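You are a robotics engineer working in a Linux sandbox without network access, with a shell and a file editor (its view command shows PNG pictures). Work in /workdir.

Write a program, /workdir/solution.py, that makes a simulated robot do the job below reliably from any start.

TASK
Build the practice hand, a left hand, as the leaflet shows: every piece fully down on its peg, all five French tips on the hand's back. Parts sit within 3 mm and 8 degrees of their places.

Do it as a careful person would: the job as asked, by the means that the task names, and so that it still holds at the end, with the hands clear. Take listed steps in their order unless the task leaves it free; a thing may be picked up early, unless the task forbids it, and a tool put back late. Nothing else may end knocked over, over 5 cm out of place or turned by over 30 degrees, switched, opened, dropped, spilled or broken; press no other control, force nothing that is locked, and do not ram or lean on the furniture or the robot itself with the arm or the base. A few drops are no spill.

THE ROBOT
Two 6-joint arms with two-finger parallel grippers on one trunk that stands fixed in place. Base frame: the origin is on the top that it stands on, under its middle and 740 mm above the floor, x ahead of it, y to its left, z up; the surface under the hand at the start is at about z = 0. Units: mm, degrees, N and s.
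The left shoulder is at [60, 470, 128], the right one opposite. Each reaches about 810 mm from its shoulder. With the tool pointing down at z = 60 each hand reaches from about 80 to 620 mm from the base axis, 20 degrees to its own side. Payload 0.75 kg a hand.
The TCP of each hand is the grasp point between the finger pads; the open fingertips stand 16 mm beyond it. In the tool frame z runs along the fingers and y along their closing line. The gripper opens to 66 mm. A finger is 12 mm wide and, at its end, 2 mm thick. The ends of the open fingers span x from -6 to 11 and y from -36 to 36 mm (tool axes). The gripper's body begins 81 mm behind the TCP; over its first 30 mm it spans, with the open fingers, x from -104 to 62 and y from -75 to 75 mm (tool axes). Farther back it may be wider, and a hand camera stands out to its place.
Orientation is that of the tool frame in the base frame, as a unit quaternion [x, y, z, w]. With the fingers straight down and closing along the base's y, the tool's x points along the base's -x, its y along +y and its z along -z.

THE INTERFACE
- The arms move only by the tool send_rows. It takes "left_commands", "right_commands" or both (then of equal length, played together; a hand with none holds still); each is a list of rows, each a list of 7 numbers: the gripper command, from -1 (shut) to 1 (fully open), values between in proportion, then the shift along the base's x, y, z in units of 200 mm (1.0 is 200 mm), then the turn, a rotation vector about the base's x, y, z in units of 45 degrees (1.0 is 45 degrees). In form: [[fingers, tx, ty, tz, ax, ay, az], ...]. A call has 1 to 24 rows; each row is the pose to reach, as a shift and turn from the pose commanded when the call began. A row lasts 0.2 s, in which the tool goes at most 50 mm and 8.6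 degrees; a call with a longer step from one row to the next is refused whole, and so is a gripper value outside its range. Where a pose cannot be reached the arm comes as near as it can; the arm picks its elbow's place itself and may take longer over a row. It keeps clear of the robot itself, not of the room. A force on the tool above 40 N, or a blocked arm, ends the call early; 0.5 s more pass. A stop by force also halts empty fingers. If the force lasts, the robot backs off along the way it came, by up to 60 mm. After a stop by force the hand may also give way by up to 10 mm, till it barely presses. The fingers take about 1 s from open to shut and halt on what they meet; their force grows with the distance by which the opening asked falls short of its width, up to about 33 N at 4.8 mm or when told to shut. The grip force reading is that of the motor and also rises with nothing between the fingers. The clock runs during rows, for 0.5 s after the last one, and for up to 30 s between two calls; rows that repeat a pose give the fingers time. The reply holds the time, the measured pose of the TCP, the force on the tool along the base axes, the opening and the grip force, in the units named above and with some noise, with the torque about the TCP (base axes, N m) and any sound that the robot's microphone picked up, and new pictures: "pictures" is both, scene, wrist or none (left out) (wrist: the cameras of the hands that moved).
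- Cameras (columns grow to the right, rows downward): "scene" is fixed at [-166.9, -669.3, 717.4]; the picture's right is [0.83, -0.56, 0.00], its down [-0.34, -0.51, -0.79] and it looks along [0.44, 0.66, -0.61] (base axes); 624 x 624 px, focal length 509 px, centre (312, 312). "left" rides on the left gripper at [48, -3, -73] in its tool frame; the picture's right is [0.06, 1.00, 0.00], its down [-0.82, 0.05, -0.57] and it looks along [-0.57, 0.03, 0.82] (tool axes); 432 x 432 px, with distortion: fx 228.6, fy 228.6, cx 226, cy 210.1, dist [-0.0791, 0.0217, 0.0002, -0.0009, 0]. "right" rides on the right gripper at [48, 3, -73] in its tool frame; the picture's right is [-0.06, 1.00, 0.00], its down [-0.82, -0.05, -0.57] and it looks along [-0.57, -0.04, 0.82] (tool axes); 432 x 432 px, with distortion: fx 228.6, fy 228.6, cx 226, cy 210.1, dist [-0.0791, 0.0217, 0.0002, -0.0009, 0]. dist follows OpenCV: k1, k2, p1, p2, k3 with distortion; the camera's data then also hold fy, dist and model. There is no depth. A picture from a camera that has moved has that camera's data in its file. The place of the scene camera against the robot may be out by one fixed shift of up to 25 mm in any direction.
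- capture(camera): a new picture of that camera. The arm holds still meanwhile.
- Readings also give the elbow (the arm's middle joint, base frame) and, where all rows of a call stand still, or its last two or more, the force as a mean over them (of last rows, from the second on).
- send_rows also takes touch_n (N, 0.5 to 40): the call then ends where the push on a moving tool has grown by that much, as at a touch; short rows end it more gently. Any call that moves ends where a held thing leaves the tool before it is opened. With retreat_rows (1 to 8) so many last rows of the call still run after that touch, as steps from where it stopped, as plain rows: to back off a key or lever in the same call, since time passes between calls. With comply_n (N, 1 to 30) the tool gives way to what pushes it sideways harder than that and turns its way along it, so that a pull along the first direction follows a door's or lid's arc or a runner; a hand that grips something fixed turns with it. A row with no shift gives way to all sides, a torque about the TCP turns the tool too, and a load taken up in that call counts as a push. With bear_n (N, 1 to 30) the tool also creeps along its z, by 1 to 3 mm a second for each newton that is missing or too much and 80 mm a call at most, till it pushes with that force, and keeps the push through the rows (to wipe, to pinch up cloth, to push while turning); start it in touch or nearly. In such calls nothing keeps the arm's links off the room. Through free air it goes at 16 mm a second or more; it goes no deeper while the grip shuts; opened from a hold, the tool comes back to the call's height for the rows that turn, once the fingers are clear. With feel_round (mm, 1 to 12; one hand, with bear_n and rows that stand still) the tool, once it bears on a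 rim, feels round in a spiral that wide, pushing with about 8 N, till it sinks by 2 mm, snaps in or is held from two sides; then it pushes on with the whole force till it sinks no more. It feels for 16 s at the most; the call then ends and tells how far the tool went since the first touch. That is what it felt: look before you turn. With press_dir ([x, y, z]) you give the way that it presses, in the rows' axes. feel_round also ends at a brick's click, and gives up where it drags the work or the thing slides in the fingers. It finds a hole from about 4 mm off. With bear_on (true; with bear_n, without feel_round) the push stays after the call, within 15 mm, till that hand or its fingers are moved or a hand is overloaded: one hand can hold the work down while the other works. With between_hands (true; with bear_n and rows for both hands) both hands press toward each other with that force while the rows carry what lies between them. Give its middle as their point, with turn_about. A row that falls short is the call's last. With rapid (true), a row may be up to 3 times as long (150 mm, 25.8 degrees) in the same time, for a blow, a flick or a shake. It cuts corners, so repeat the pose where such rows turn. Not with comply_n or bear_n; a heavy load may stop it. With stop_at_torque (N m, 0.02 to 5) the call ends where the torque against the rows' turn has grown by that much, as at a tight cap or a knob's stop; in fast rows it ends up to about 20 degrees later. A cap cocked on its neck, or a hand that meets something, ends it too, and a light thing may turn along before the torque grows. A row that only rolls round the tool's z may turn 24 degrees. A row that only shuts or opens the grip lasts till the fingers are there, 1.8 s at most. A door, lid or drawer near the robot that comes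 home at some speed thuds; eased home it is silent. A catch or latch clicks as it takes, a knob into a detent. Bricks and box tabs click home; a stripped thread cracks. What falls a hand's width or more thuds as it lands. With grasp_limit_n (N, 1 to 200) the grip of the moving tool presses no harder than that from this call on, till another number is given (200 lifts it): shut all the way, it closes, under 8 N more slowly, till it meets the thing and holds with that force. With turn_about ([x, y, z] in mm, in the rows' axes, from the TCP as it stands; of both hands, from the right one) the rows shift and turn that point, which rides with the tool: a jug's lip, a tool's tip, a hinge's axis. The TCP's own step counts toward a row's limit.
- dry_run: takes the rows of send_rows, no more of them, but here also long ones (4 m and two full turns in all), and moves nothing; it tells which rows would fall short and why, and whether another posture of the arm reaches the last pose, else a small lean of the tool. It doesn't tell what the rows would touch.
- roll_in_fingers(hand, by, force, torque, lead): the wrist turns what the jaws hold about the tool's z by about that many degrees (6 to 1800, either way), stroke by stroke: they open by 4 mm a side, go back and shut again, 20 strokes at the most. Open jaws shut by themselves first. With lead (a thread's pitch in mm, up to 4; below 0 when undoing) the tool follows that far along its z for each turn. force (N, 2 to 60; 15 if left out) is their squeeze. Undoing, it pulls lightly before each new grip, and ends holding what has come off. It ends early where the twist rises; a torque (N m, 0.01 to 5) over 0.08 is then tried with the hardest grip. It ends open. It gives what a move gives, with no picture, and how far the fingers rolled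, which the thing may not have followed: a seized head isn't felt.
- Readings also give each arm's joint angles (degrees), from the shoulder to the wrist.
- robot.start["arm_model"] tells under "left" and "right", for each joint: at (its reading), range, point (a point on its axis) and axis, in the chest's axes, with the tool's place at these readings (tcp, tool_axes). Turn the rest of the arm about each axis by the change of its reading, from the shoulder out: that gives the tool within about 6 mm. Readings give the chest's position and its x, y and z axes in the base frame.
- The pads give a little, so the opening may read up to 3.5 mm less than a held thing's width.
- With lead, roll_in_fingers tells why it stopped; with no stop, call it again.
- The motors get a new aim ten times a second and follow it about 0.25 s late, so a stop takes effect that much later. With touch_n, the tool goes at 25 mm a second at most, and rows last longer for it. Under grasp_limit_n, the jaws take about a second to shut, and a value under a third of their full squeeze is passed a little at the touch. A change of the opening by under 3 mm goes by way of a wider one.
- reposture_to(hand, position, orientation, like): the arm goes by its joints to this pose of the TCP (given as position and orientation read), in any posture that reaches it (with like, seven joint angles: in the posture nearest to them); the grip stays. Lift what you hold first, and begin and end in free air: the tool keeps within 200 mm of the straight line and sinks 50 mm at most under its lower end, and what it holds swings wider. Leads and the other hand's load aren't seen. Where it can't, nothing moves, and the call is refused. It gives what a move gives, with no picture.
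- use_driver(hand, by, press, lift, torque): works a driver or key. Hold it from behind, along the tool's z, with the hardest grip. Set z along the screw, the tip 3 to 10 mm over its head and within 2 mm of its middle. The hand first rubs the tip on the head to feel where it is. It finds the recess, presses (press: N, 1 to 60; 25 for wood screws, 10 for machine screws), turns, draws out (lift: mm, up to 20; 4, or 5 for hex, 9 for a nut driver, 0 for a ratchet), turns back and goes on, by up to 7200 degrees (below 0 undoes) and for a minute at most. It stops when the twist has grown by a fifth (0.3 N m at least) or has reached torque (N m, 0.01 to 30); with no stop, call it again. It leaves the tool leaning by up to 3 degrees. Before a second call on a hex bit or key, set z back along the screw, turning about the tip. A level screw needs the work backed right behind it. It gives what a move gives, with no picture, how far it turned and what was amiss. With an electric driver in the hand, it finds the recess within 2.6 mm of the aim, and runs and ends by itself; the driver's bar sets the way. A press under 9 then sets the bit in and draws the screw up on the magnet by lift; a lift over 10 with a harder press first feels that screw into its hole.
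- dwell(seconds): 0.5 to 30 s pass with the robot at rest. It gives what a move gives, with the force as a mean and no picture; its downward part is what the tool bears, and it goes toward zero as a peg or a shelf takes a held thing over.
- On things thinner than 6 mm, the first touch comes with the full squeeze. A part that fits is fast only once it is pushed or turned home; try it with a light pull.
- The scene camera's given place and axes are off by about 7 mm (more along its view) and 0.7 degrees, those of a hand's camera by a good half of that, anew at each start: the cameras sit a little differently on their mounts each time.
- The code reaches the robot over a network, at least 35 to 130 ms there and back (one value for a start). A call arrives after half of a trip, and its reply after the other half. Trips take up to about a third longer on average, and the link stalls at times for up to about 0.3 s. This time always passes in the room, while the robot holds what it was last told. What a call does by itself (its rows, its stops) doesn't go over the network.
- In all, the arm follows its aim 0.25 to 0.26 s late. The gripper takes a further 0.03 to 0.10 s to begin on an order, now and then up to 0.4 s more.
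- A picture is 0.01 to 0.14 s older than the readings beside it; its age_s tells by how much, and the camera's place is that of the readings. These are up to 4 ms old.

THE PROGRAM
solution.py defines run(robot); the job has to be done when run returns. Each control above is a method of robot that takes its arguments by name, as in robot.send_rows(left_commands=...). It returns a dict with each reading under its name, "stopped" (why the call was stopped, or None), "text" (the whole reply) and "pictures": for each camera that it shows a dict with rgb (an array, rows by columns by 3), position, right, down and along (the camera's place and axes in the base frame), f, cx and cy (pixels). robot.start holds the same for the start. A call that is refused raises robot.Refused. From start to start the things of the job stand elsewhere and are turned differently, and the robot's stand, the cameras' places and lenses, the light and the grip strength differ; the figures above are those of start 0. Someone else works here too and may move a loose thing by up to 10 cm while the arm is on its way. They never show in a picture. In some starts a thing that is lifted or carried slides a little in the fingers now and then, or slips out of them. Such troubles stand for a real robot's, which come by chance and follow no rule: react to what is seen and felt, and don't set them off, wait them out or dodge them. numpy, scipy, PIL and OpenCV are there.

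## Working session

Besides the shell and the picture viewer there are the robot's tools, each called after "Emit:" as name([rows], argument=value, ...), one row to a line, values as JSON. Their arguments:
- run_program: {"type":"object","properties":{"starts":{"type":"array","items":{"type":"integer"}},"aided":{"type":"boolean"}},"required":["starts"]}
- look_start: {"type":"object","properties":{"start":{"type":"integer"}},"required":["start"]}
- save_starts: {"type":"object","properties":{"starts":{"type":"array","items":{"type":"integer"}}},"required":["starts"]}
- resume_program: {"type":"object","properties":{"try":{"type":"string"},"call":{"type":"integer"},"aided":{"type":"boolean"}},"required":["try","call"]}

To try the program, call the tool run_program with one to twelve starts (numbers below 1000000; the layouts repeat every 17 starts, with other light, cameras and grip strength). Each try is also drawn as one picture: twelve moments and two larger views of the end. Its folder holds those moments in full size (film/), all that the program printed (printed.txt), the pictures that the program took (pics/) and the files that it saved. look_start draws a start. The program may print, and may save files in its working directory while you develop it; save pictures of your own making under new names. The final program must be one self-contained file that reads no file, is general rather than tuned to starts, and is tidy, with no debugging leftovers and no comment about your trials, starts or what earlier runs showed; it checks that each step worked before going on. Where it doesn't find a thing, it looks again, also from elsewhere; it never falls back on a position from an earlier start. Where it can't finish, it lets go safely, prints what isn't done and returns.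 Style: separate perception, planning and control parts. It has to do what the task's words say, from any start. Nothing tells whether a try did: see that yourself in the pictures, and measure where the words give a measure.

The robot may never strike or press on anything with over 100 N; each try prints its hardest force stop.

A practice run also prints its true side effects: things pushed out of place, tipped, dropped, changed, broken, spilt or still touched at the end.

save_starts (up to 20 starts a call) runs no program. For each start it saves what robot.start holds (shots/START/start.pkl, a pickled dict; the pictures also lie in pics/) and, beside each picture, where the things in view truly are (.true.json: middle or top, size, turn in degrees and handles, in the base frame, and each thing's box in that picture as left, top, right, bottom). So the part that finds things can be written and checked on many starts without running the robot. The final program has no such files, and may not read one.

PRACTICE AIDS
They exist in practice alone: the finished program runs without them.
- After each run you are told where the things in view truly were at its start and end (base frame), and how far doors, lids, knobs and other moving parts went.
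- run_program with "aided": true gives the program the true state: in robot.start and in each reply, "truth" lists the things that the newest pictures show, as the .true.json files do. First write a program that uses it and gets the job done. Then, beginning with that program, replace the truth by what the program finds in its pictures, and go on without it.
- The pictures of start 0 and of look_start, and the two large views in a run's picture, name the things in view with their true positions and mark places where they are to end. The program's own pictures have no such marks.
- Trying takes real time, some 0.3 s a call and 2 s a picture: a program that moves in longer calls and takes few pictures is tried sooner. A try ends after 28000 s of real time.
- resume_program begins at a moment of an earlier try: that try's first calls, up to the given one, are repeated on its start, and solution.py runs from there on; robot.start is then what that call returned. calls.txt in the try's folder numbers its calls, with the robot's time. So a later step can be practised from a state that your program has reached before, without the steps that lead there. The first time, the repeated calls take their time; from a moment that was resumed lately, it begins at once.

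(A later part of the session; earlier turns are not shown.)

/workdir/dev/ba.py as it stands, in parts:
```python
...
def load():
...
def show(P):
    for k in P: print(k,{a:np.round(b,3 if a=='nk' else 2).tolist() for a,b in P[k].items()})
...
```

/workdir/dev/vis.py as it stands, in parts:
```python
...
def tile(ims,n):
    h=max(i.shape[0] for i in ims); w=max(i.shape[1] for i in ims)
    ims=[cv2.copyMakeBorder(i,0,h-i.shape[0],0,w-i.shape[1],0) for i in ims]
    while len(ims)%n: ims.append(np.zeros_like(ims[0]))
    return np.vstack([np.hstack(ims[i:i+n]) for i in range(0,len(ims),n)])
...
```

```bash
cd /workdir; cat dev/ba.py; cat dev/coarse.py; cat dev/bot.py; cat solution.py; cat dev/kerr3.py; cat dev/vis.py
```

```text
from shapes import *
import shapes, coarse,pickle,vis,time,copy,os,sys
C=pickle.load(open('coarse.pkl','rb'))
def flat(p): return np.concatenate([np.atleast_1d(v).astype(float) for v in p.values()])
def unflat(p,x):
    o={};i=0
    for k,v in p.items():
        n=np.size(v); o[k]=x[i:i+n].tolist() if np.ndim(v) else float(x[i]); i+=n
    return o
SETS={6:('../runs/005_start6',(325,-10),(228,-160,0)),2:('../runs/005_start2',(375,40),None),15:('../runs/005_start15',(315,55),None)}
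def load():
    views=[];bodies={}
    for s,(f,base,_) in SETS.items():
        D=pickle.load(open(f+'/log.pkl','rb'))['pics']
        bodies[s,'base']=dict(k='base',x=np.array([*base,-90*DEG]),z=6,sg=np.array([10,10,.3]))
        bodies[s,'mat']=dict(k='mat',x=np.array([base[0]-60,base[1],0.]),z=0,sg=np.array([20,20,.1]))
        for i,d in enumerate(D):
            h=d['cam']
            if h=='scene' or d['read'][h+'_gripper_width']<62: continue
            p=coarse.corrected(h,d,C[s,h][0]); Tc=make_pose(np.c_[p['right'],p['down'],p['along']],p['position'])
            Tt=tool_pose(h,np.radians(coarse.joints(d['read'],h)+C[s,h][0][:6])); keys=[(s,'base'),(s,'mat')]
            for t in [t for t in d['truth'] if t['name']!='thumb tip']+([dict(name='thumb tip',centre=[200,-169,24],yaw=111,foot_top_z=[6,42])] if s==2 else []):
                if t['name'] not in NAMES: continue
                k=NAMES[t['name']]; key=(s,k,*t['centre'][:2]); keys.append(key)
                T=shift(*t['centre'][:2])@turn(2,t['yaw']*DEG)@shift(-10 if k=='palm' else 0)
                bodies.setdefault(key,dict(k=k,x=np.array([T[0,3],T[1,3],t['yaw']*DEG]),z=t['foot_top_z'][0],sg=np.array([.4,.4,.4*DEG])*([8,8,1] if k=='palm' else [2,2,1] if 'tip' in k else 1)))
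            views.append(dict(s=s,h=h,i=i,T=Tc,T0=Tc,jaw=inverse(Tc)@Tt,keys=keys,read=d['read'],shot={a:b for a,b in d['pic'].items()}))
    for b in bodies.values(): b['x0']=b['x'].copy()
    return views,bodies
def bpose(b): return shift(b['x'][0],b['x'][1],b['z'])@turn(2,b['x'][2])
def model(P): return {k:[Solid(*s) for s in shape(k,P[k])] for k in P}
JAWS=jaws(66)
def tr(v,bodies,M,reach):
    pic=Picture(v['shot'],C[v['s'],v['h']][1]); Ti=inverse(v['T'])
    B=[(M[bodies[k]['k']],Ti@bpose(bodies[k])) for k in v['keys']]+[(JAWS,v['jaw'])]
    return pic,B,trace(pic,B,range(len(B)-1),reach)
def step(views,bodies,P,bias,reach,free_shape,scale):
    M=model(P); ib={k:6*len(views)+3*i for i,k in enumerate(bodies)}; n=6*len(views)+3*len(bodies); ip={}; dV={}
    for k in P:
        x=flat(P[k]); ip[k]=n; n+=len(x); S0=shape(k,P[k]); dV[k]=[np.zeros((len(s[0]),3,len(x))) for s in S0]
        for j in range(len(x)):
            y=x.copy(); y[j]+=1e-4
            for m,(a,b) in enumerate(zip(shape(k,unflat(P[k],y)),S0)): dV[k][m][:,:,j]=(a[0]-b[0])/1e-4
    ie={k:n+i for i,k in enumerate(bias)}; n+=len(bias)
    H=np.zeros((n,n)); g=np.zeros(n); E={}
    for iv,v in enumerate(views):
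        pic,B,S=tr(v,bodies,M,reach)
        sg=np.array([6,6,6,.03,.03,.03]); sl=slice(6*iv,6*iv+6); H[sl,sl]+=np.diag(sg**-2.); g[sl]+=twist_of(inverse(v['T'])@v['T0'])/sg**2
        v['n']=0
        if S is None: continue
        Hv=np.zeros((6,6)); ee=[]
        for j in np.unique(S['body']):
            m=(S['body']==j)&(S['weight']>.2); key=v['keys'][j]; k=bodies[key]['k']; T=B[j][1]
            if m.sum()<5: continue
            X=carry(T,S['local'][m]); N=S['normal'][m]; xy=S['xy'][m]
            G=np.c_[N,-(N*xy).sum(1)]/X[:,2:]*228.6
            sk=(S['inner'][m]==SKIN)*1.-(S['outer'][m]==SKIN)
            r=S['off'][m]-bias[v['s'],v['h']]*sk; Gl=G@T[:3,:3]; Rb=bpose(bodies[key])[:3,:3]
            Jv=-np.c_[G,np.cross(X,G)]; Jb=np.c_[(Gl@Rb.T)[:,:2],np.cross(S['local'][m],Gl)[:,2]]
            Jp=np.zeros((m.sum(),len(flat(P[k]))))
            for q in np.unique(S['solid'][m]):
                u=S['solid'][m]==q; a,b,sh=S['a'][m][u],S['b'][m][u],S['share'][m][u][:,None,None]
                Jp[u]=np.einsum('nc,ncp->np',Gl[u],dV[k][q][a]*(1-sh)+dV[k][q][b]*sh)
            J=np.c_[Jv,Jb,Jp,sk]; idx=np.r_[6*iv+np.arange(6),ib[key]+np.arange(3),ip[k]+np.arange(Jp.shape[1]),ie[v['s'],v['h']]]
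            w=S['weight'][m]/(1+(r/scale)**2)/(1.0+scale)**2*(.3 if k in('mat','cuff') else 1)*np.clip(160/X[:,2],0,1)
            H[np.ix_(idx,idx)]+=J.T@(J*w[:,None]); g[idx]+=J.T@(r*w); E.setdefault(k,[]).append(r); Hv+=Jv.T@(Jv*w[:,None]); ee.append(r)
        v['H']=Hv; v['n']=sum(map(len,ee)); v['e']=np.median(abs(np.concatenate(ee))) if ee else 9
    for k,b in bodies.items():
        sl=slice(ib[k],ib[k]+3); H[sl,sl]+=np.diag(b['sg']**-2.); g[sl]+=(b['x0']-b['x'])/b['sg']**2
    for k in P:
        sg=flat({a:np.full(np.shape(b),{'pw':.3,'nk':.03,'w':20,'l':20,'ka':4,'ta':4}.get(a,2.)) for a,b in P[k].items()}); idx=ip[k]+np.arange(len(sg))
        H[idx,idx]+=(4 if free_shape or k=='mat' else 1e6)/sg**2; g[idx]+=(flat(P0[k])-flat(P[k]))/sg**2
    for k in bias: H[ie[k],ie[k]]+=100 if free_shape else 1e8; g[ie[k]]-=bias[k]*100
    d=np.linalg.solve(H,g)
    for iv,v in enumerate(views): v['T']=v['T']@nudge(d[6*iv:6*iv+6])
    for k,b in bodies.items(): b['x']=b['x']+d[ib[k]:ib[k]+3]
    for k in P: x=flat(P[k]); P[k]=unflat(P[k],x+d[ip[k]:ip[k]+len(x)])
    for k in bias: bias[k]+=d[ie[k]]
    print(reach,{k:round(float(np.median(abs(np.concatenate(e)))),2) for k,e in E.items()},flush=True)
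def show(P):
    for k in P: print(k,{a:np.round(b,3 if a=='nk' else 2).tolist() for a,b in P[k].items()})
if __name__=='__main__':
    views,bodies=load(); P=copy.deepcopy(P0); bias={k:0. for k in C}
    for reach,fs,sc in [(12,0,5),(12,0,3),(8,0,2),(5,1,1.5),(4,1,1),(3,1,.7),(3,1,.5),(3,1,.5),(2,1,.4),(2,1,.4)]: step(views,bodies,P,bias,reach,fs,sc)
    show(P); print(bias); print({k:(b['x']*[1,1,1/DEG]).round(1).tolist() for k,b in bodies.items() if k[1] in('base','mat','palm')})
    pickle.dump((views,bodies,P,bias),open('ba.pkl','wb'))
from vis import *
from kin import *
from scipy.optimize import least_squares
def white_balance(ims):
    P=np.vstack([im[::3,::3].reshape(-1,3) for im in ims]).astype(float)
    P=P[(P.min(1)>95)&(P.max(1)<245)]
    c=np.log(P[:,[0,2]]/P[:,1:2]); m=np.array([0.02,-0.05])
    for r in (.3,.15,.06,.04): m=np.median(c[np.linalg.norm(c-m,axis=1)<r],0)
    return np.exp(-np.array([m[0],0,m[1]]))
def blobs(rgb,wb):
    im=cv2.GaussianBlur(rgb.astype(np.float32)*wb.astype(np.float32),(0,0),.7)
    R,G,B=im[...,0],im[...,1],im[...,2]
    m=((R-B>0.22*R+4)&(R-G>.10*R)&(G-B<1.9*(R-G))&(G>B+2)).astype(np.uint8)
    n,l,st,c=cv2.connectedComponentsWithStats(m)
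    k=[i for i in range(1,n) if st[i,4]>30]
    return c[k],st[k,4]
def campose(pic): return pic['position'],np.c_[pic['right'],pic['down'],pic['along']]
def withpose(pic,p,R): return dict(pic,position=p,right=R[:,0],down=R[:,1],along=R[:,2])
def corrected(h,d,x):
    q=joints(d['read'],h); p,R=fk(h,q); p2,R2=fk(h,q+x[:6]); cp,cR=campose(d['pic'])
    return withpose(d['pic'],p2+R2@(R.T@(cp-p)+x[6:9]),R2@Ro.from_rotvec(x[9:12],degrees=True).as_matrix()@R.T@cR)
ZC={'long finger joint':-4,'short finger joint':-4,'fingertip':-3,'thumb joint':-5,'thumb tip':-4}
def calib(D,h):
    D=[d for d in D if d['cam']==h and d['read'][h+'_gripper_width']>60]
    wb=white_balance([d['pic']['rgb'] for d in D]); B=[blobs(d['pic']['rgb'],wb) for d in D]
    P=[np.array([np.array(t['centre'])+[0,0,ZC[t['name']]] for t in d['truth'] if t['name'] in ZC]) for d in D]
    x=np.zeros(12); sg=np.r_[[3]*6,[4]*3,[.5]*3]
    for gate in (40,30,20,12,8,6):
        M=[]
        for d,(c,a),p in zip(D,B,P):
            uv,z=proj(corrected(h,d,x),p); m=[]
            for i in range(len(p)):
                if z[i]<50 or uv[i].min()<20 or uv[i].max()>412 or not len(c) or uv[i,1]>160 and abs(uv[i,0]-226)>70: continue
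                e=np.linalg.norm(c-uv[i],axis=1)+999*(abs(np.log(a*(z[i]/228)**2/400))>1.1); j=e.argmin()
                if e[j]<gate: m.append(np.r_[p[i],c[j]])
            M.append(np.array(m).reshape(-1,5))
        f=lambda x: np.r_[np.concatenate([(proj(corrected(h,d,x),m[:,:3])[0]-m[:,3:]).ravel() for d,m in zip(D,M) if len(m)])/2,x/sg]
        r=least_squares(f,x,loss='cauchy',f_scale=gate/8); x=r.x
    return x,wb,sum(map(len,M)),np.std(r.fun[:-12]*2)
if __name__=='__main__':
    out={}
    for s in (6,2,15):
        D=pickle.load(open(f'../runs/005_start{s}/log.pkl','rb'))['pics']
        for h in('left','right'):
            x,wb,n,e=calib(D,h); print(s,h,x.round(1),wb.round(2),n,e.round(2)); out[s,h]=(x,wb)
    pickle.dump(out,open('coarse.pkl','wb'))
import numpy as np, pickle, time
from kin import *
class Bot:
    def __init__(s,robot):
        s.robot=robot; s.r=robot.start; s.log=[]; s.pics=[]
        s.cmd={h:pose(s.r,h) for h in('left','right')}
        s.g={'left':1,'right':1}
    def rows(s,h,poses,g=None,**k):
        p0,R0=s.cmd[h]
        if g is not None: s.g[h]=g
        rows=[[float(x) for x in [s.g[h],*((p-p0)/200),*(Ro.from_matrix(R@R0.T).as_rotvec(degrees=True)/45)]] for p,R in poses]
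        s.r=s.robot.send_rows(**{h+'_commands':rows},**k)
        s.cmd[h]=poses[-1]
        s.log.append((h,s.cmd[h],{a:b for a,b in s.r.items() if a!='pictures'}))
        if s.r['stopped']: print('STOP',s.r['stopped'])
        return s.r
    def go(s,h,p,R,g=None,v=30,hold=0,**k):
        p0,R0=s.cmd[h]; p=np.array(p,float); d=p-p0; rv=Ro.from_matrix(R@R0.T).as_rotvec()
        n=int(max(1,np.ceil(np.linalg.norm(d)/v),np.ceil(np.degrees(np.linalg.norm(rv))/7)))
        P=[(p0+d*(i+1)/n,Ro.from_rotvec(rv*(i+1)/n).as_matrix()@R0) for i in range(n)]+[(p,R)]*hold
        for i in range(0,len(P),20): s.rows(h,P[i:i+20],g,**k)
        return s.r
    def goq(s,h,q,g=None,hold=0,**k):
        q0=ik(h,*s.cmd[h]); q=np.array(q,float); n=1
        while True:
            P=[fk(h,q0+(q-q0)*i/n) for i in range(n+1)]
            if all(np.linalg.norm(a[0]-b[0])<40 and Ro.from_matrix(a[1]@b[1].T).magnitude()<np.radians(8) for a,b in zip(P,P[1:])): break
            n+=1
        P=P[1:]+[P[-1]]*hold
        for i in range(0,len(P),18): s.rows(h,P[i:i+18],g,**k)
        return s.r
    def cap(s,c):
        r=s.robot.capture(camera=c); s.pics.append(dict(cam=c,pic=r['pictures'][c],truth=r.get('truth'),read={a:b for a,b in s.r.items() if a not in('pictures','truth')})); return r
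    def save(s): pickle.dump(dict(log=s.log,pics=s.pics),open('log.pkl','wb'))
import sys; sys.path.insert(0,'/workdir/dev')
from bot import *
from clear import *
from vis import *
def find_base(pic):
    rgb=pic['rgb'].astype(float); 
    best=None
    a=np.linspace(0,2*np.pi,24,endpoint=False); ring=np.c_[np.cos(a),np.sin(a),0*a]
    teal=(rgb[...,1]-rgb[...,0])/(rgb.sum(2)+20); lum=rgb.mean(2)
    def s(im,P):
        uv=np.clip(proj(pic,P)[0].round().astype(int),0,623); return im[uv[:,1],uv[:,0]]
    for x in range(250,420,4):
        for y in range(-70,110,4):
            c=np.array([x,y,16.]); v=(s(teal,c+ring*72)>.08).mean()+(s(teal,c+ring*48)<.04).mean()+(s(lum,c+ring*48)<70).mean()+.5*(s(lum,[c+[0,0,14]])>100).mean()
            if best is None or v>best[0]: best=(v,c)
    return best[1]
def run(robot):
    b=Bot(robot); rng=np.random.default_rng(int(robot.start['left_position'][0]*10))
    home={'left':ik('left',[300,400,260],toolR(0)),'right':ik('right',[300,-400,260],toolR(0))}
    for h in home: b.goq(h,home[h])
    r=b.cap('scene'); base=find_base(r['pictures']['scene']); print('base',base)
    T=robot.start['truth']+[dict(name='x',centre=[base[0]-150,base[1]-220,20],size=[230,230,40],tilt=0,foot_top_z=[0,42])]*0
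    for h in ('right','left'):
        cand=[t for t in T if (t['centre'][1]<base[1]+30)==(h=='right')]+[dict(name='base',centre=[base[0],base[1],25])]
        cand+= [t for t in cand if t['name']=='palm piece']*5+[t for t in cand if t['name']=='wrist piece']*2+[t for t in cand if t['name'] in('base','thumb joint','fingertip')]
        q0=home[h]; n=0
        while n<(50 if h=='right' else 36):
            t=cand[rng.integers(len(cand))]; c=np.array(t['centre'])
            az=np.degrees(np.arctan2(c[1]+470*SG[h],c[0]-60))
            for k in range(200):
                R=toolR(az+rng.uniform(-100,100),rng.choice([0,15,30,40,50]),rng.choice([0,0,0,0,0,rng.uniform(-150,150)]))
                D=rng.uniform(15,70)+(40 if 'palm' in t['name'] else 0)+(rng.uniform(60,150) if rng.random()<.2 else 0)
                p=c-R@(np.array([-.45,0,.89])*D)
                q=ik(h,p,R)
                if not ok(q) or abs(q[3])>80 or p[2]<62 or clearance(h,q,T,base)<24: continue
                p0,R0=fk(h,q0); qa=ik(h,[p0[0],p0[1],max(p0[2],170)],R0); qb=ik(h,[p[0],p[1],max(p[2],170)],R)
                if not(ok(qa) and ok(qb)): continue
                W=[q0,qa,qb,q]
                if min(clearance(h,x,T,base) for u,v in zip(W,W[1:]) for x in np.linspace(u,v,8))<22: continue
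                if min(clearance(h,x,T,base) for x in np.linspace(q0,q,12))>=24: W=[q0,q]
                for w in W[1:]: b.goq(h,w,hold=2 if w is q else 0)
                b.cap(h); q0=q; n+=1; break
        p0,R0=fk(h,q0); b.goq(h,ik(h,[p0[0],p0[1],max(p0[2],170)],R0)); b.goq(h,home[h])
        for g in np.linspace(1,-1,9):
            b.goq(h,home[h],g=g,hold=3); b.cap(h)
        b.goq(h,home[h],g=1,hold=3)
    b.save()
from kerr import *
np.set_printoptions(linewidth=200,suppress=True)
for s in (6,2):
    for h in HANDS:
        V=[v for v in views if v['s']==s and v['h']==h and v['n']>250 and v['e']<.4 and v['read'][h+'_gripper_width']>65]
        Q=[np.radians(coarse.joints(v['read'],h)) for v in V]
        M0=nudge(np.median([twist_of(inverse(tool_pose(h,q))@shotpose(v['shot'])) for q,v in zip(Q,V)],0))
        W=np.array([np.linalg.cholesky(np.linalg.inv(np.linalg.inv(v['H']*8+np.eye(6)*1e-6)+np.diag([.3,.3,.3,.001,.001,.001])**2)).T for v in V])
        TQ=[torques(h,q) for q in Q]
        def fit(name,f,sg):
            def err(x): return np.array([twist_of(inverse(v['T'])@f(q+DEG*x[:6],t,x[12:])@M0@nudge(x[6:12]*[1,1,1,DEG,DEG,DEG])) for q,t,v in zip(Q,TQ,V)])
            r=least_squares(lambda x:np.r_[np.einsum('nij,nj->ni',W,err(x)).ravel(),x/np.r_[[3]*6,[5]*3,[.5]*3,sg]],np.zeros(12+len(sg)),loss='soft_l1',f_scale=2)
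            e=err(r.x); ew=np.array([np.r_[v['T'][:3,:3]@a[:3],v['T'][:3,:3]@a[3:]/DEG] for v,a in zip(V,e)])
            print(s,h,name,r.x[12:].round(2),'res',(1.48*np.median(abs(ew),0)).round(2)); return ew
        ew=fit('plain',lambda q,t,x:tool_pose(h,q),[])
        fit('base',lambda q,t,x:shift(*SHOULDER[h])@nudge(x*[1,1,1,DEG,DEG,0])@shift(*-SHOULDER[h])@tool_pose(h,q),[5]*6)
        fit('gain',lambda q,t,x:tool_pose(h,q+(q-np.mean(Q,0))*x/100),[3]*6)
        fit('sin',lambda q,t,x:tool_pose(h,q+DEG*(np.sin(q)*x[:6]+np.cos(q)*x[6:])),[1]*12)
        fit('play',lambda q,t,x:tool_pose(h,q+DEG*(np.tanh(t/.05)*x[:6]+t*x[6:])),[1]*12)
        if s==6 and h=='right':
            for q,e,v in sorted(zip(Q,ew,V),key=lambda a:a[0][0])[::2]: print((q/DEG).round(),e.round(2),np.sqrt(np.diag(np.linalg.inv(v['H']*8)))[:3].round(1),v['i'])
import numpy as np, cv2, pickle, json
def proj(pic,P):
    P=np.atleast_2d(np.array(P,float))-pic['position']
    x=P@pic['right']; y=P@pic['down']; z=P@pic['along']
    x=x/z;y=y/z
    if 'dist' in pic:
        k1,k2,p1,p2,k3=pic['dist']; r2=x*x+y*y; f=1+k1*r2+k2*r2*r2+k3*r2**3
        x,y=x*f+2*p1*x*y+p2*(r2+2*x*x), y*f+p1*(r2+2*y*y)+2*p2*x*y
    return np.c_[x*pic['f']+pic['cx'],y*pic.get('fy',pic['f'])+pic['cy']],z
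def tile(ims,n):
    h=max(i.shape[0] for i in ims); w=max(i.shape[1] for i in ims)
    ims=[cv2.copyMakeBorder(i,0,h-i.shape[0],0,w-i.shape[1],0) for i in ims]
    while len(ims)%n: ims.append(np.zeros_like(ims[0]))
    return np.vstack([np.hstack(ims[i:i+n]) for i in range(0,len(ims),n)])
def ray(pic,uv):
    uv=np.atleast_2d(np.array(uv,float))
    K=np.array([[pic['f'],0,pic['cx']],[0,pic.get('fy',pic['f']),pic['cy']],[0,0,1]])
    xy=cv2.undistortPoints(uv[:,None],K,np.array(pic.get('dist',np.zeros(5)),float))[:,0]
    return xy[:,:1]*pic['right']+xy[:,1:]*pic['down']+pic['along']
def onz(pic,uv,z):
    d=ray(pic,uv); return pic['position']+d*((z-pic['position'][2])/d[:,2:])
```

View /workdir/start0/pics/000_scene.png

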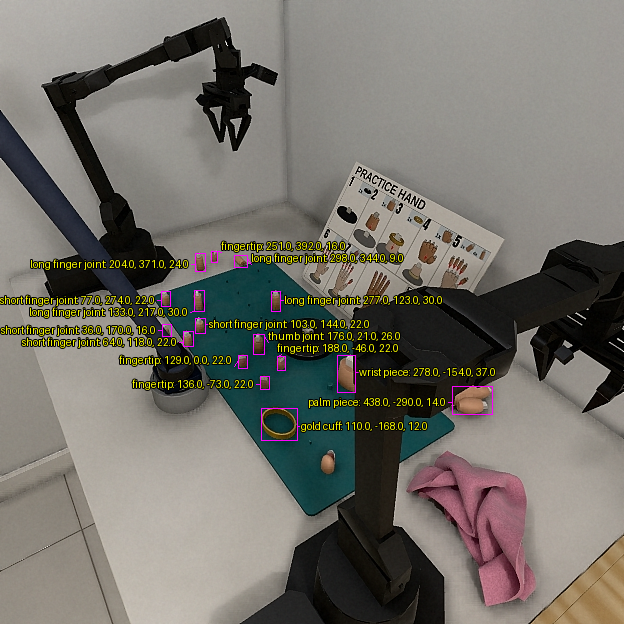

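```bash
cd /workdir/dev; cat > t3.py <<'E'
import pickle,cv2,numpy as np,vis
for s in (6,):
    D=pickle.load(open(f'../runs/005_start{s}/log.pkl','rb'))['pics']
    R=[d for d in D if d['cam']=='right']
    ims=[cv2.resize(d['pic']['rgb'][...,::-1],None,fx=1.2,fy=1.2) for d in (R[3],R[10],R[-9],R[-6],R[-3],R[-1])]
    print([d['read']['right_gripper_width'] for d in R[-9:]])
    cv2.imwrite('/tmp/a.png',vis.tile(ims,3))
E
python3 t3.py; cat kin.py; cat kerr.py
```

```text
[66.0, 57.9, 50.1, 41.1, 33.0, 24.9, 17.1, 8.1, 0.0]
import numpy as np
from scipy.spatial.transform import Rotation as Ro
def rz(a): c,s=np.cos(a),np.sin(a); return np.array([[c,-s,0],[s,c,0],[0,0,1.]])
def ry(a): c,s=np.cos(a),np.sin(a); return np.array([[c,0,s],[0,1.,0],[-s,0,c]])
def rx(a): c,s=np.cos(a),np.sin(a); return np.array([[1.,0,0],[0,c,-s],[0,s,c]])
SG={'left':-1,'right':1}
L1,L2,L3=float(np.hypot(59.55,300)),300.0,199.7
OFF=np.arctan2(59.55,300)
def fk(h,q,frames=False):
    s=SG[h]; q=np.radians(q); p=np.array([60.,-470*s,128.]); ax=[];pt=[]
    R=rz(s*q[0]); ax.append(np.array([0,0,s*1.]));pt.append(p)
    ax.append(R[:,1]);pt.append(p); R=R@ry(q[1]); p=p+R@np.array([59.55,0,300.])
    ax.append(R[:,1]);pt.append(p); R=R@ry(q[2]); p=p+R[:,2]*L2
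    ax.append(s*R[:,2]);pt.append(p); R=R@rz(s*q[3])
    ax.append(R[:,1]);pt.append(p); R=R@ry(q[4])
    ax.append(s*R[:,2]);pt.append(p); R=R@rz(s*q[5]); p=p+R[:,2]*L3
    return (p,R,np.array(ax),np.array(pt)) if frames else (p,R)
def ik(h,p,R,flip=False):
    s=SG[h]; w=np.asarray(p)-R[:,2]*L3-np.array([60.,-470*s,128.])
    a=np.arctan2(w[1],w[0]); r=np.hypot(w[0],w[1]); d=np.hypot(r,w[2])
    c=(d*d-L1*L1-L2*L2)/(2*L1*L2)
    if abs(c)>1: return None
    e=np.arccos(c); b=np.arctan2(r,w[2])-np.arctan2(L2*np.sin(e),L1+L2*np.cos(e))
    b-=OFF; e+=OFF
    M=(rz(a)@ry(b+e)).T@R
    q5=np.arccos(np.clip(M[2,2],-1,1)); q4=np.arctan2(M[1,2],M[0,2]); q6=np.arctan2(M[2,1],-M[2,0])
    return np.degrees([s*a,b,e,s*q4,q5,s*q6])
def joints(r,h): return np.delete(np.array(r[h+'_joint angles'],float),2)
def pose(r,h): return np.array(r[h+'_position'],float), Ro.from_quat(r[h+'_orientation']).as_matrix()
def toolR(yaw,tilt=0,roll=0):
    return rz(np.radians(yaw))@ry(-np.radians(tilt))@np.diag([-1.,1,-1])@rz(np.radians(roll))
from ba import *
views,bodies,P,bias=pickle.load(open('ba.pkl','rb'))
def shotpose(p): return make_pose(np.c_[p['right'],p['down'],p['along']],p['position'])
MASS=[(2,(30,0,170),1.0),(3,(0,0,130),.7),(5,(0,0,90),.9)]
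def torques(h,q):
    F=joint_frames(h,q); J=joint_twists(h,F); t=np.zeros(6)
    for n,c,m in MASS:
        X=carry(F[n-1 if n<5 else 5],c); v=J[:3]+np.cross(J[3:].T,X).T; t[:n if n<5 else 6]+=(-v[2]*m*9.81e-3)[:n if n<5 else 6]
    return t
if __name__=='__main__':
  for s in (6,2,15):
    for h in HANDS:
        V=[v for v in views if v['s']==s and v['h']==h and v['n']>250 and v['e']<.4]
        Q=[np.radians(coarse.joints(v['read'],h)) for v in V]
        mounts=[twist_of(inverse(tool_pose(h,q))@shotpose(v['shot'])) for q,v in zip(Q,V)]; M0=nudge(np.median(mounts,0))
        Q=[joints_for(h,shotpose(v['shot'])@inverse(M0)) for v in V]; TQ=[torques(h,q) for q in Q]
        W=[np.linalg.cholesky(np.linalg.inv(np.linalg.inv(v['H']*8+np.eye(6)*1e-6)+np.diag([.3,.3,.3,.001,.001,.001])**2)).T for v in V]
        for mode in (0,1):
            def err(x): return np.array([twist_of(inverse(v['T'])@tool_pose(h,q+DEG*(x[:6]+mode*x[12:18]*t))@M0@nudge(x[6:12]*[1,1,1,DEG,DEG,DEG])) for q,t,v in zip(Q,TQ,V)])
            r=least_squares(lambda x:np.r_[np.einsum('nij,nj->ni',W,err(x)).ravel(),x/np.r_[[3]*6,[5]*3,[.5]*3,[2]*6]],np.zeros(18),loss='soft_l1',f_scale=2)
            print(s,h,len(V),'off',r.x[:6].round(1),'mount',r.x[6:12].round(1),'k',r.x[12:].round(2),'res',(1.48*np.median(abs(err(r.x)),0)/[1,1,1,DEG,DEG,DEG]).round(2))
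```

View /tmp/a.png

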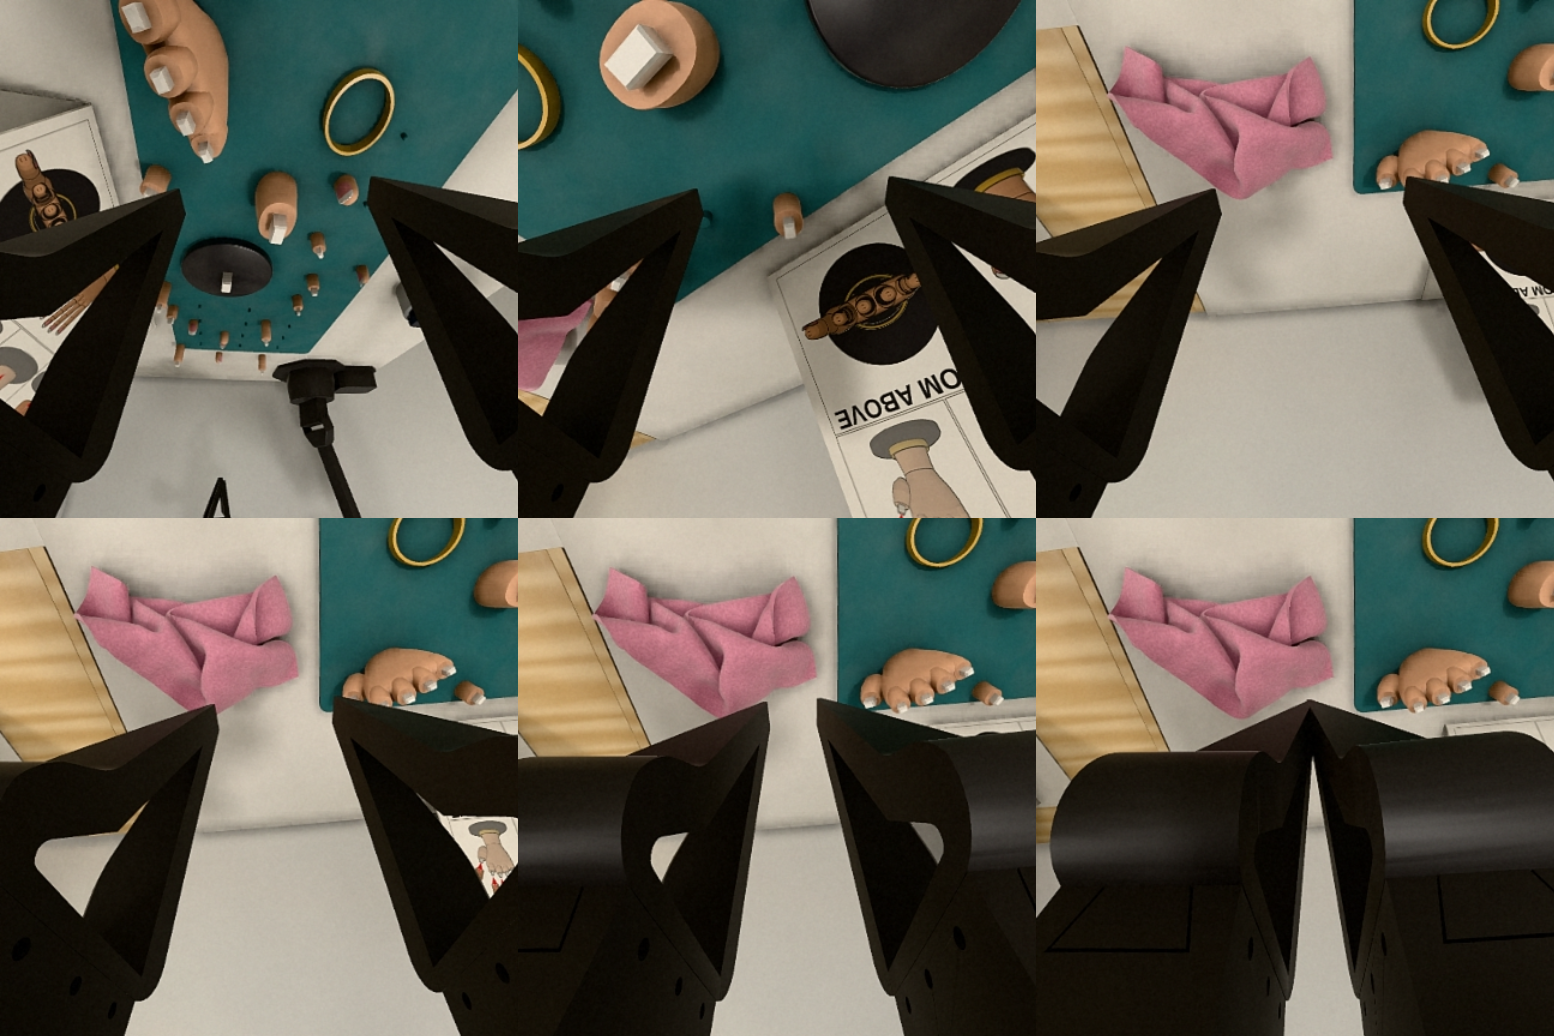

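```bash
cd /workdir/dev; cat > t4.py <<'E'
from ba import *
views,bodies,P,bias=pickle.load(open('ba.pkl','rb'))
show(P); print({k:round(v,2) for k,v in bias.items()})
print({k:(b['x']*[1,1,1/DEG]).round(1).tolist() for k,b in bodies.items() if k[1] in('base','mat')})
pickle.dump(P,open('P.pkl','wb'))
S=pickle.load(open('../shots/0/start.pkl','rb'))
print([ (j['range']) for j in S['arm_model']['right']['joints']] if 'joints' in S['arm_model']['right'] else S['arm_model']['right'])
import json
for s in (0,1,3,5,7,8,9,10,11,13,14):
    T=json.load(open(f'../shots/{s}/pics/000_scene.true.json'))
    T=T if isinstance(T,list) else T.get('things',T)
    print(s,[(t['name'],t['centre'],t['yaw'],t['tilt']) for t in T if t.get('tilt',0)>3])
E
python3 t4.py
```

```text
long {'h': 35.65, 'a': [9.34, 9.12, 9.06, 8.96], 'b': [8.91, 8.71, 8.74, 8.56], 'pw': 2.29, 'peg': [8.31, 5.61, 11.44, 1.18, 2.41]}
short {'h': 20.81, 'a': [8.71, 8.81, 8.61, 8.31], 'b': [8.27, 8.36, 8.26, 7.8], 'pw': 2.27, 'peg': [8.42, 5.63, 11.28, 1.36, 2.55]}
thumb {'h': 27.45, 'a': [11.51, 11.2, 10.94, 11.13], 'b': [10.43, 10.3, 10.2, 9.84], 'pw': 2.24, 'peg': [11.25, 7.09, 12.45, 1.25, 2.71]}
wrist {'h': 43.48, 'a': [28.03, 27.0, 26.46, 24.77], 'b': [20.83, 20.0, 19.81, 17.26], 'pw': 2.28, 'peg': [22.1, 12.08, 18.26, 1.25, 2.59]}
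base {'r': 61.72, 'h': 11.65, 'peg': [22.25, 11.9, 24.16, 1.18, 2.48]}
cuff {'a': 33.57, 'b': 26.43, 't': 3.02, 'h': 12.07, 'pw': 2.0}
tip {'h': 24.69, 'a': [8.09, 8.46, 8.09, 7.04, 5.44, 1.11], 'b': [7.67, 7.55, 7.1, 5.88, 4.58, 1.19], 'y': [0.02, -0.06, -0.15, -0.26, -0.3], 'pw': 2.31, 'nw': [3.04, 6.6, 6.91, 6.01, 2.56], 'nz': [8.3, 14.36, 23.63, 27.34, 31.04], 'ny': [8.01, 8.58, 8.54, 8.12, 8.19], 'nk': 0.075}
thumbtip {'h': 29.04, 'a': [10.76, 11.4, 10.7, 9.09, 6.97, 1.0], 'b': [9.75, 9.66, 8.88, 6.74, 5.35, 0.99], 'y': [-0.17, -0.35, 0.24, -0.11, -0.01], 'pw': 2.28, 'nw': [4.14, 8.51, 8.71, 7.52, 3.24], 'nz': [10.1, 15.61, 27.33, 31.52, 35.54], 'ny': [10.14, 10.38, 10.54, 10.06, 10.13], 'nk': 0.049}
palm {'a': [21.93, 31.47, 40.84, 42.02, 39.7, 26.7], 'b': [17.14, 16.61, 14.85, 13.06, 10.68, 4.85], 'x': [-0.3, -0.13, 0.03, -0.15, 6.3], 'pw': 2.98, 'kx': [-34.54, -12.01, 10.49, 32.91], 'kz': [73.79, 83.7, 87.63, 82.56], 'ka': [-9.46, -2.57, 1.71, 7.61], 'kr': [9.21, 8.79, 10.12, 11.3, 10.23, 12.83], 'peg': [8.37, 5.77, 11.01, 1.32, 2.73], 'tx': 53.93, 'tz': 43.65, 'ta': 26.67, 'tr': [11.22, 10.41, 14.81, 14.55, 11.75, 13.64, 4.58, 5.2], 'tpeg': [11.1, 7.37, 12.09, 1.32, 2.9]}
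mat {'w': 308.75, 'l': 659.29}
{(6, 'left'): np.float64(-0.04), (6, 'right'): np.float64(-0.02), (2, 'left'): np.float64(-0.0), (2, 'right'): np.float64(0.02), (15, 'left'): np.float64(-0.04), (15, 'right'): np.float64(0.04)}
{(6, 'base'): [325.1, -9.9, -90.2], (6, 'mat'): [264.9, -9.8, 0.0], (2, 'base'): [375.1, 40.0, -90.2], (2, 'mat'): [314.8, 40.1, 0.0], (15, 'base'): [300.5, 48.6, -85.2], (15, 'mat'): [238.7, 40.2, -0.1]}
{'at': [0.05, -3.72, 0.0, 99.29, -0.13, 85.51, -0.34], 'range': [[-175.0, 175.0], [-104.0, 70.0], [0.0, 0.0], [2.0, 178.0], [-175.0, 175.0], [-105.0, 126.0], [-175.0, 175.0]], 'point': [[60.0, -470.0, -48.0], [60.0, -470.0, 0.0], [60.0, -470.0, 0.0], [100.0, -470.0, 303.3], [299.0, -469.8, 283.8], [398.5, -469.7, 274.1], [396.6, -470.0, 169.4]], 'axis': [[0.0, 0.0, 1.0], [-0.0008, 1.0, 0.0], [0.0, 0.0, 0.0], [-0.0008, 1.0, 0.0], [0.9953, 0.0008, -0.0971], [-0.001, 1.0, -0.0023], [-0.0189, -0.0023, -0.9998]], 'slides': [False, False, False, False, False, False, False], 'tcp': [394.9, -470.2, 74.4], 'tool_axes': [[-0.9998, -0.0062, 0.0181], [-0.0062, 1.0, -0.0022], [-0.0181, -0.0023, -0.9998]]}
0 [('palm piece', [438.0, -290.0, 14.0], -91.0, 95), ('long finger joint', [298.0, 344.0, 9.0], -1.0, 91)]
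1 [('short finger joint', [451.0, 352.0, 8.0], -91.0, 92)]
3 [('fingertip', [34.0, 181.0, 8.0], -95.0, 89), ('short finger joint', [31.0, 255.0, 8.0], 99.0, 92), ('fingertip', [247.0, 336.0, 8.0], -176.0, 89)]
5 [('gold cuff', [58.0, -240.0, 12.0], 159.0, 10), ('long finger joint', [208.0, 344.0, 9.0], -176.0, 91)]
7 [('short finger joint', [142.0, 349.0, 8.0], 8.0, 92), ('fingertip', [20.0, 201.0, 7.0], 124.0, 99)]
8 [('fingertip', [496.0, 304.0, 8.0], 78.0, 89), ('fingertip', [138.0, 182.0, 8.0], -90.0, 89)]
9 [('long finger joint', [345.0, 347.0, 9.0], 11.0, 91)]
10 [('gold cuff', [49.0, -137.0, 11.0], 172.0, 8), ('long finger joint', [220.0, 345.0, 9.0], 12.0, 91)]
11 [('gold cuff', [48.0, -117.0, 10.0], -143.0, 8), ('long finger joint', [351.0, 394.0, 9.0], -1.0, 91)]
13 [('thumb joint', [131.0, 122.0, 11.0], -90.0, 91)]
14 [('short finger joint', [34.0, 181.0, 8.0], 81.0, 92), ('fingertip', [155.0, 336.0, 8.0], -180.0, 91), ('short finger joint', [30.0, -108.0, 8.0], -94.0, 92)]
```

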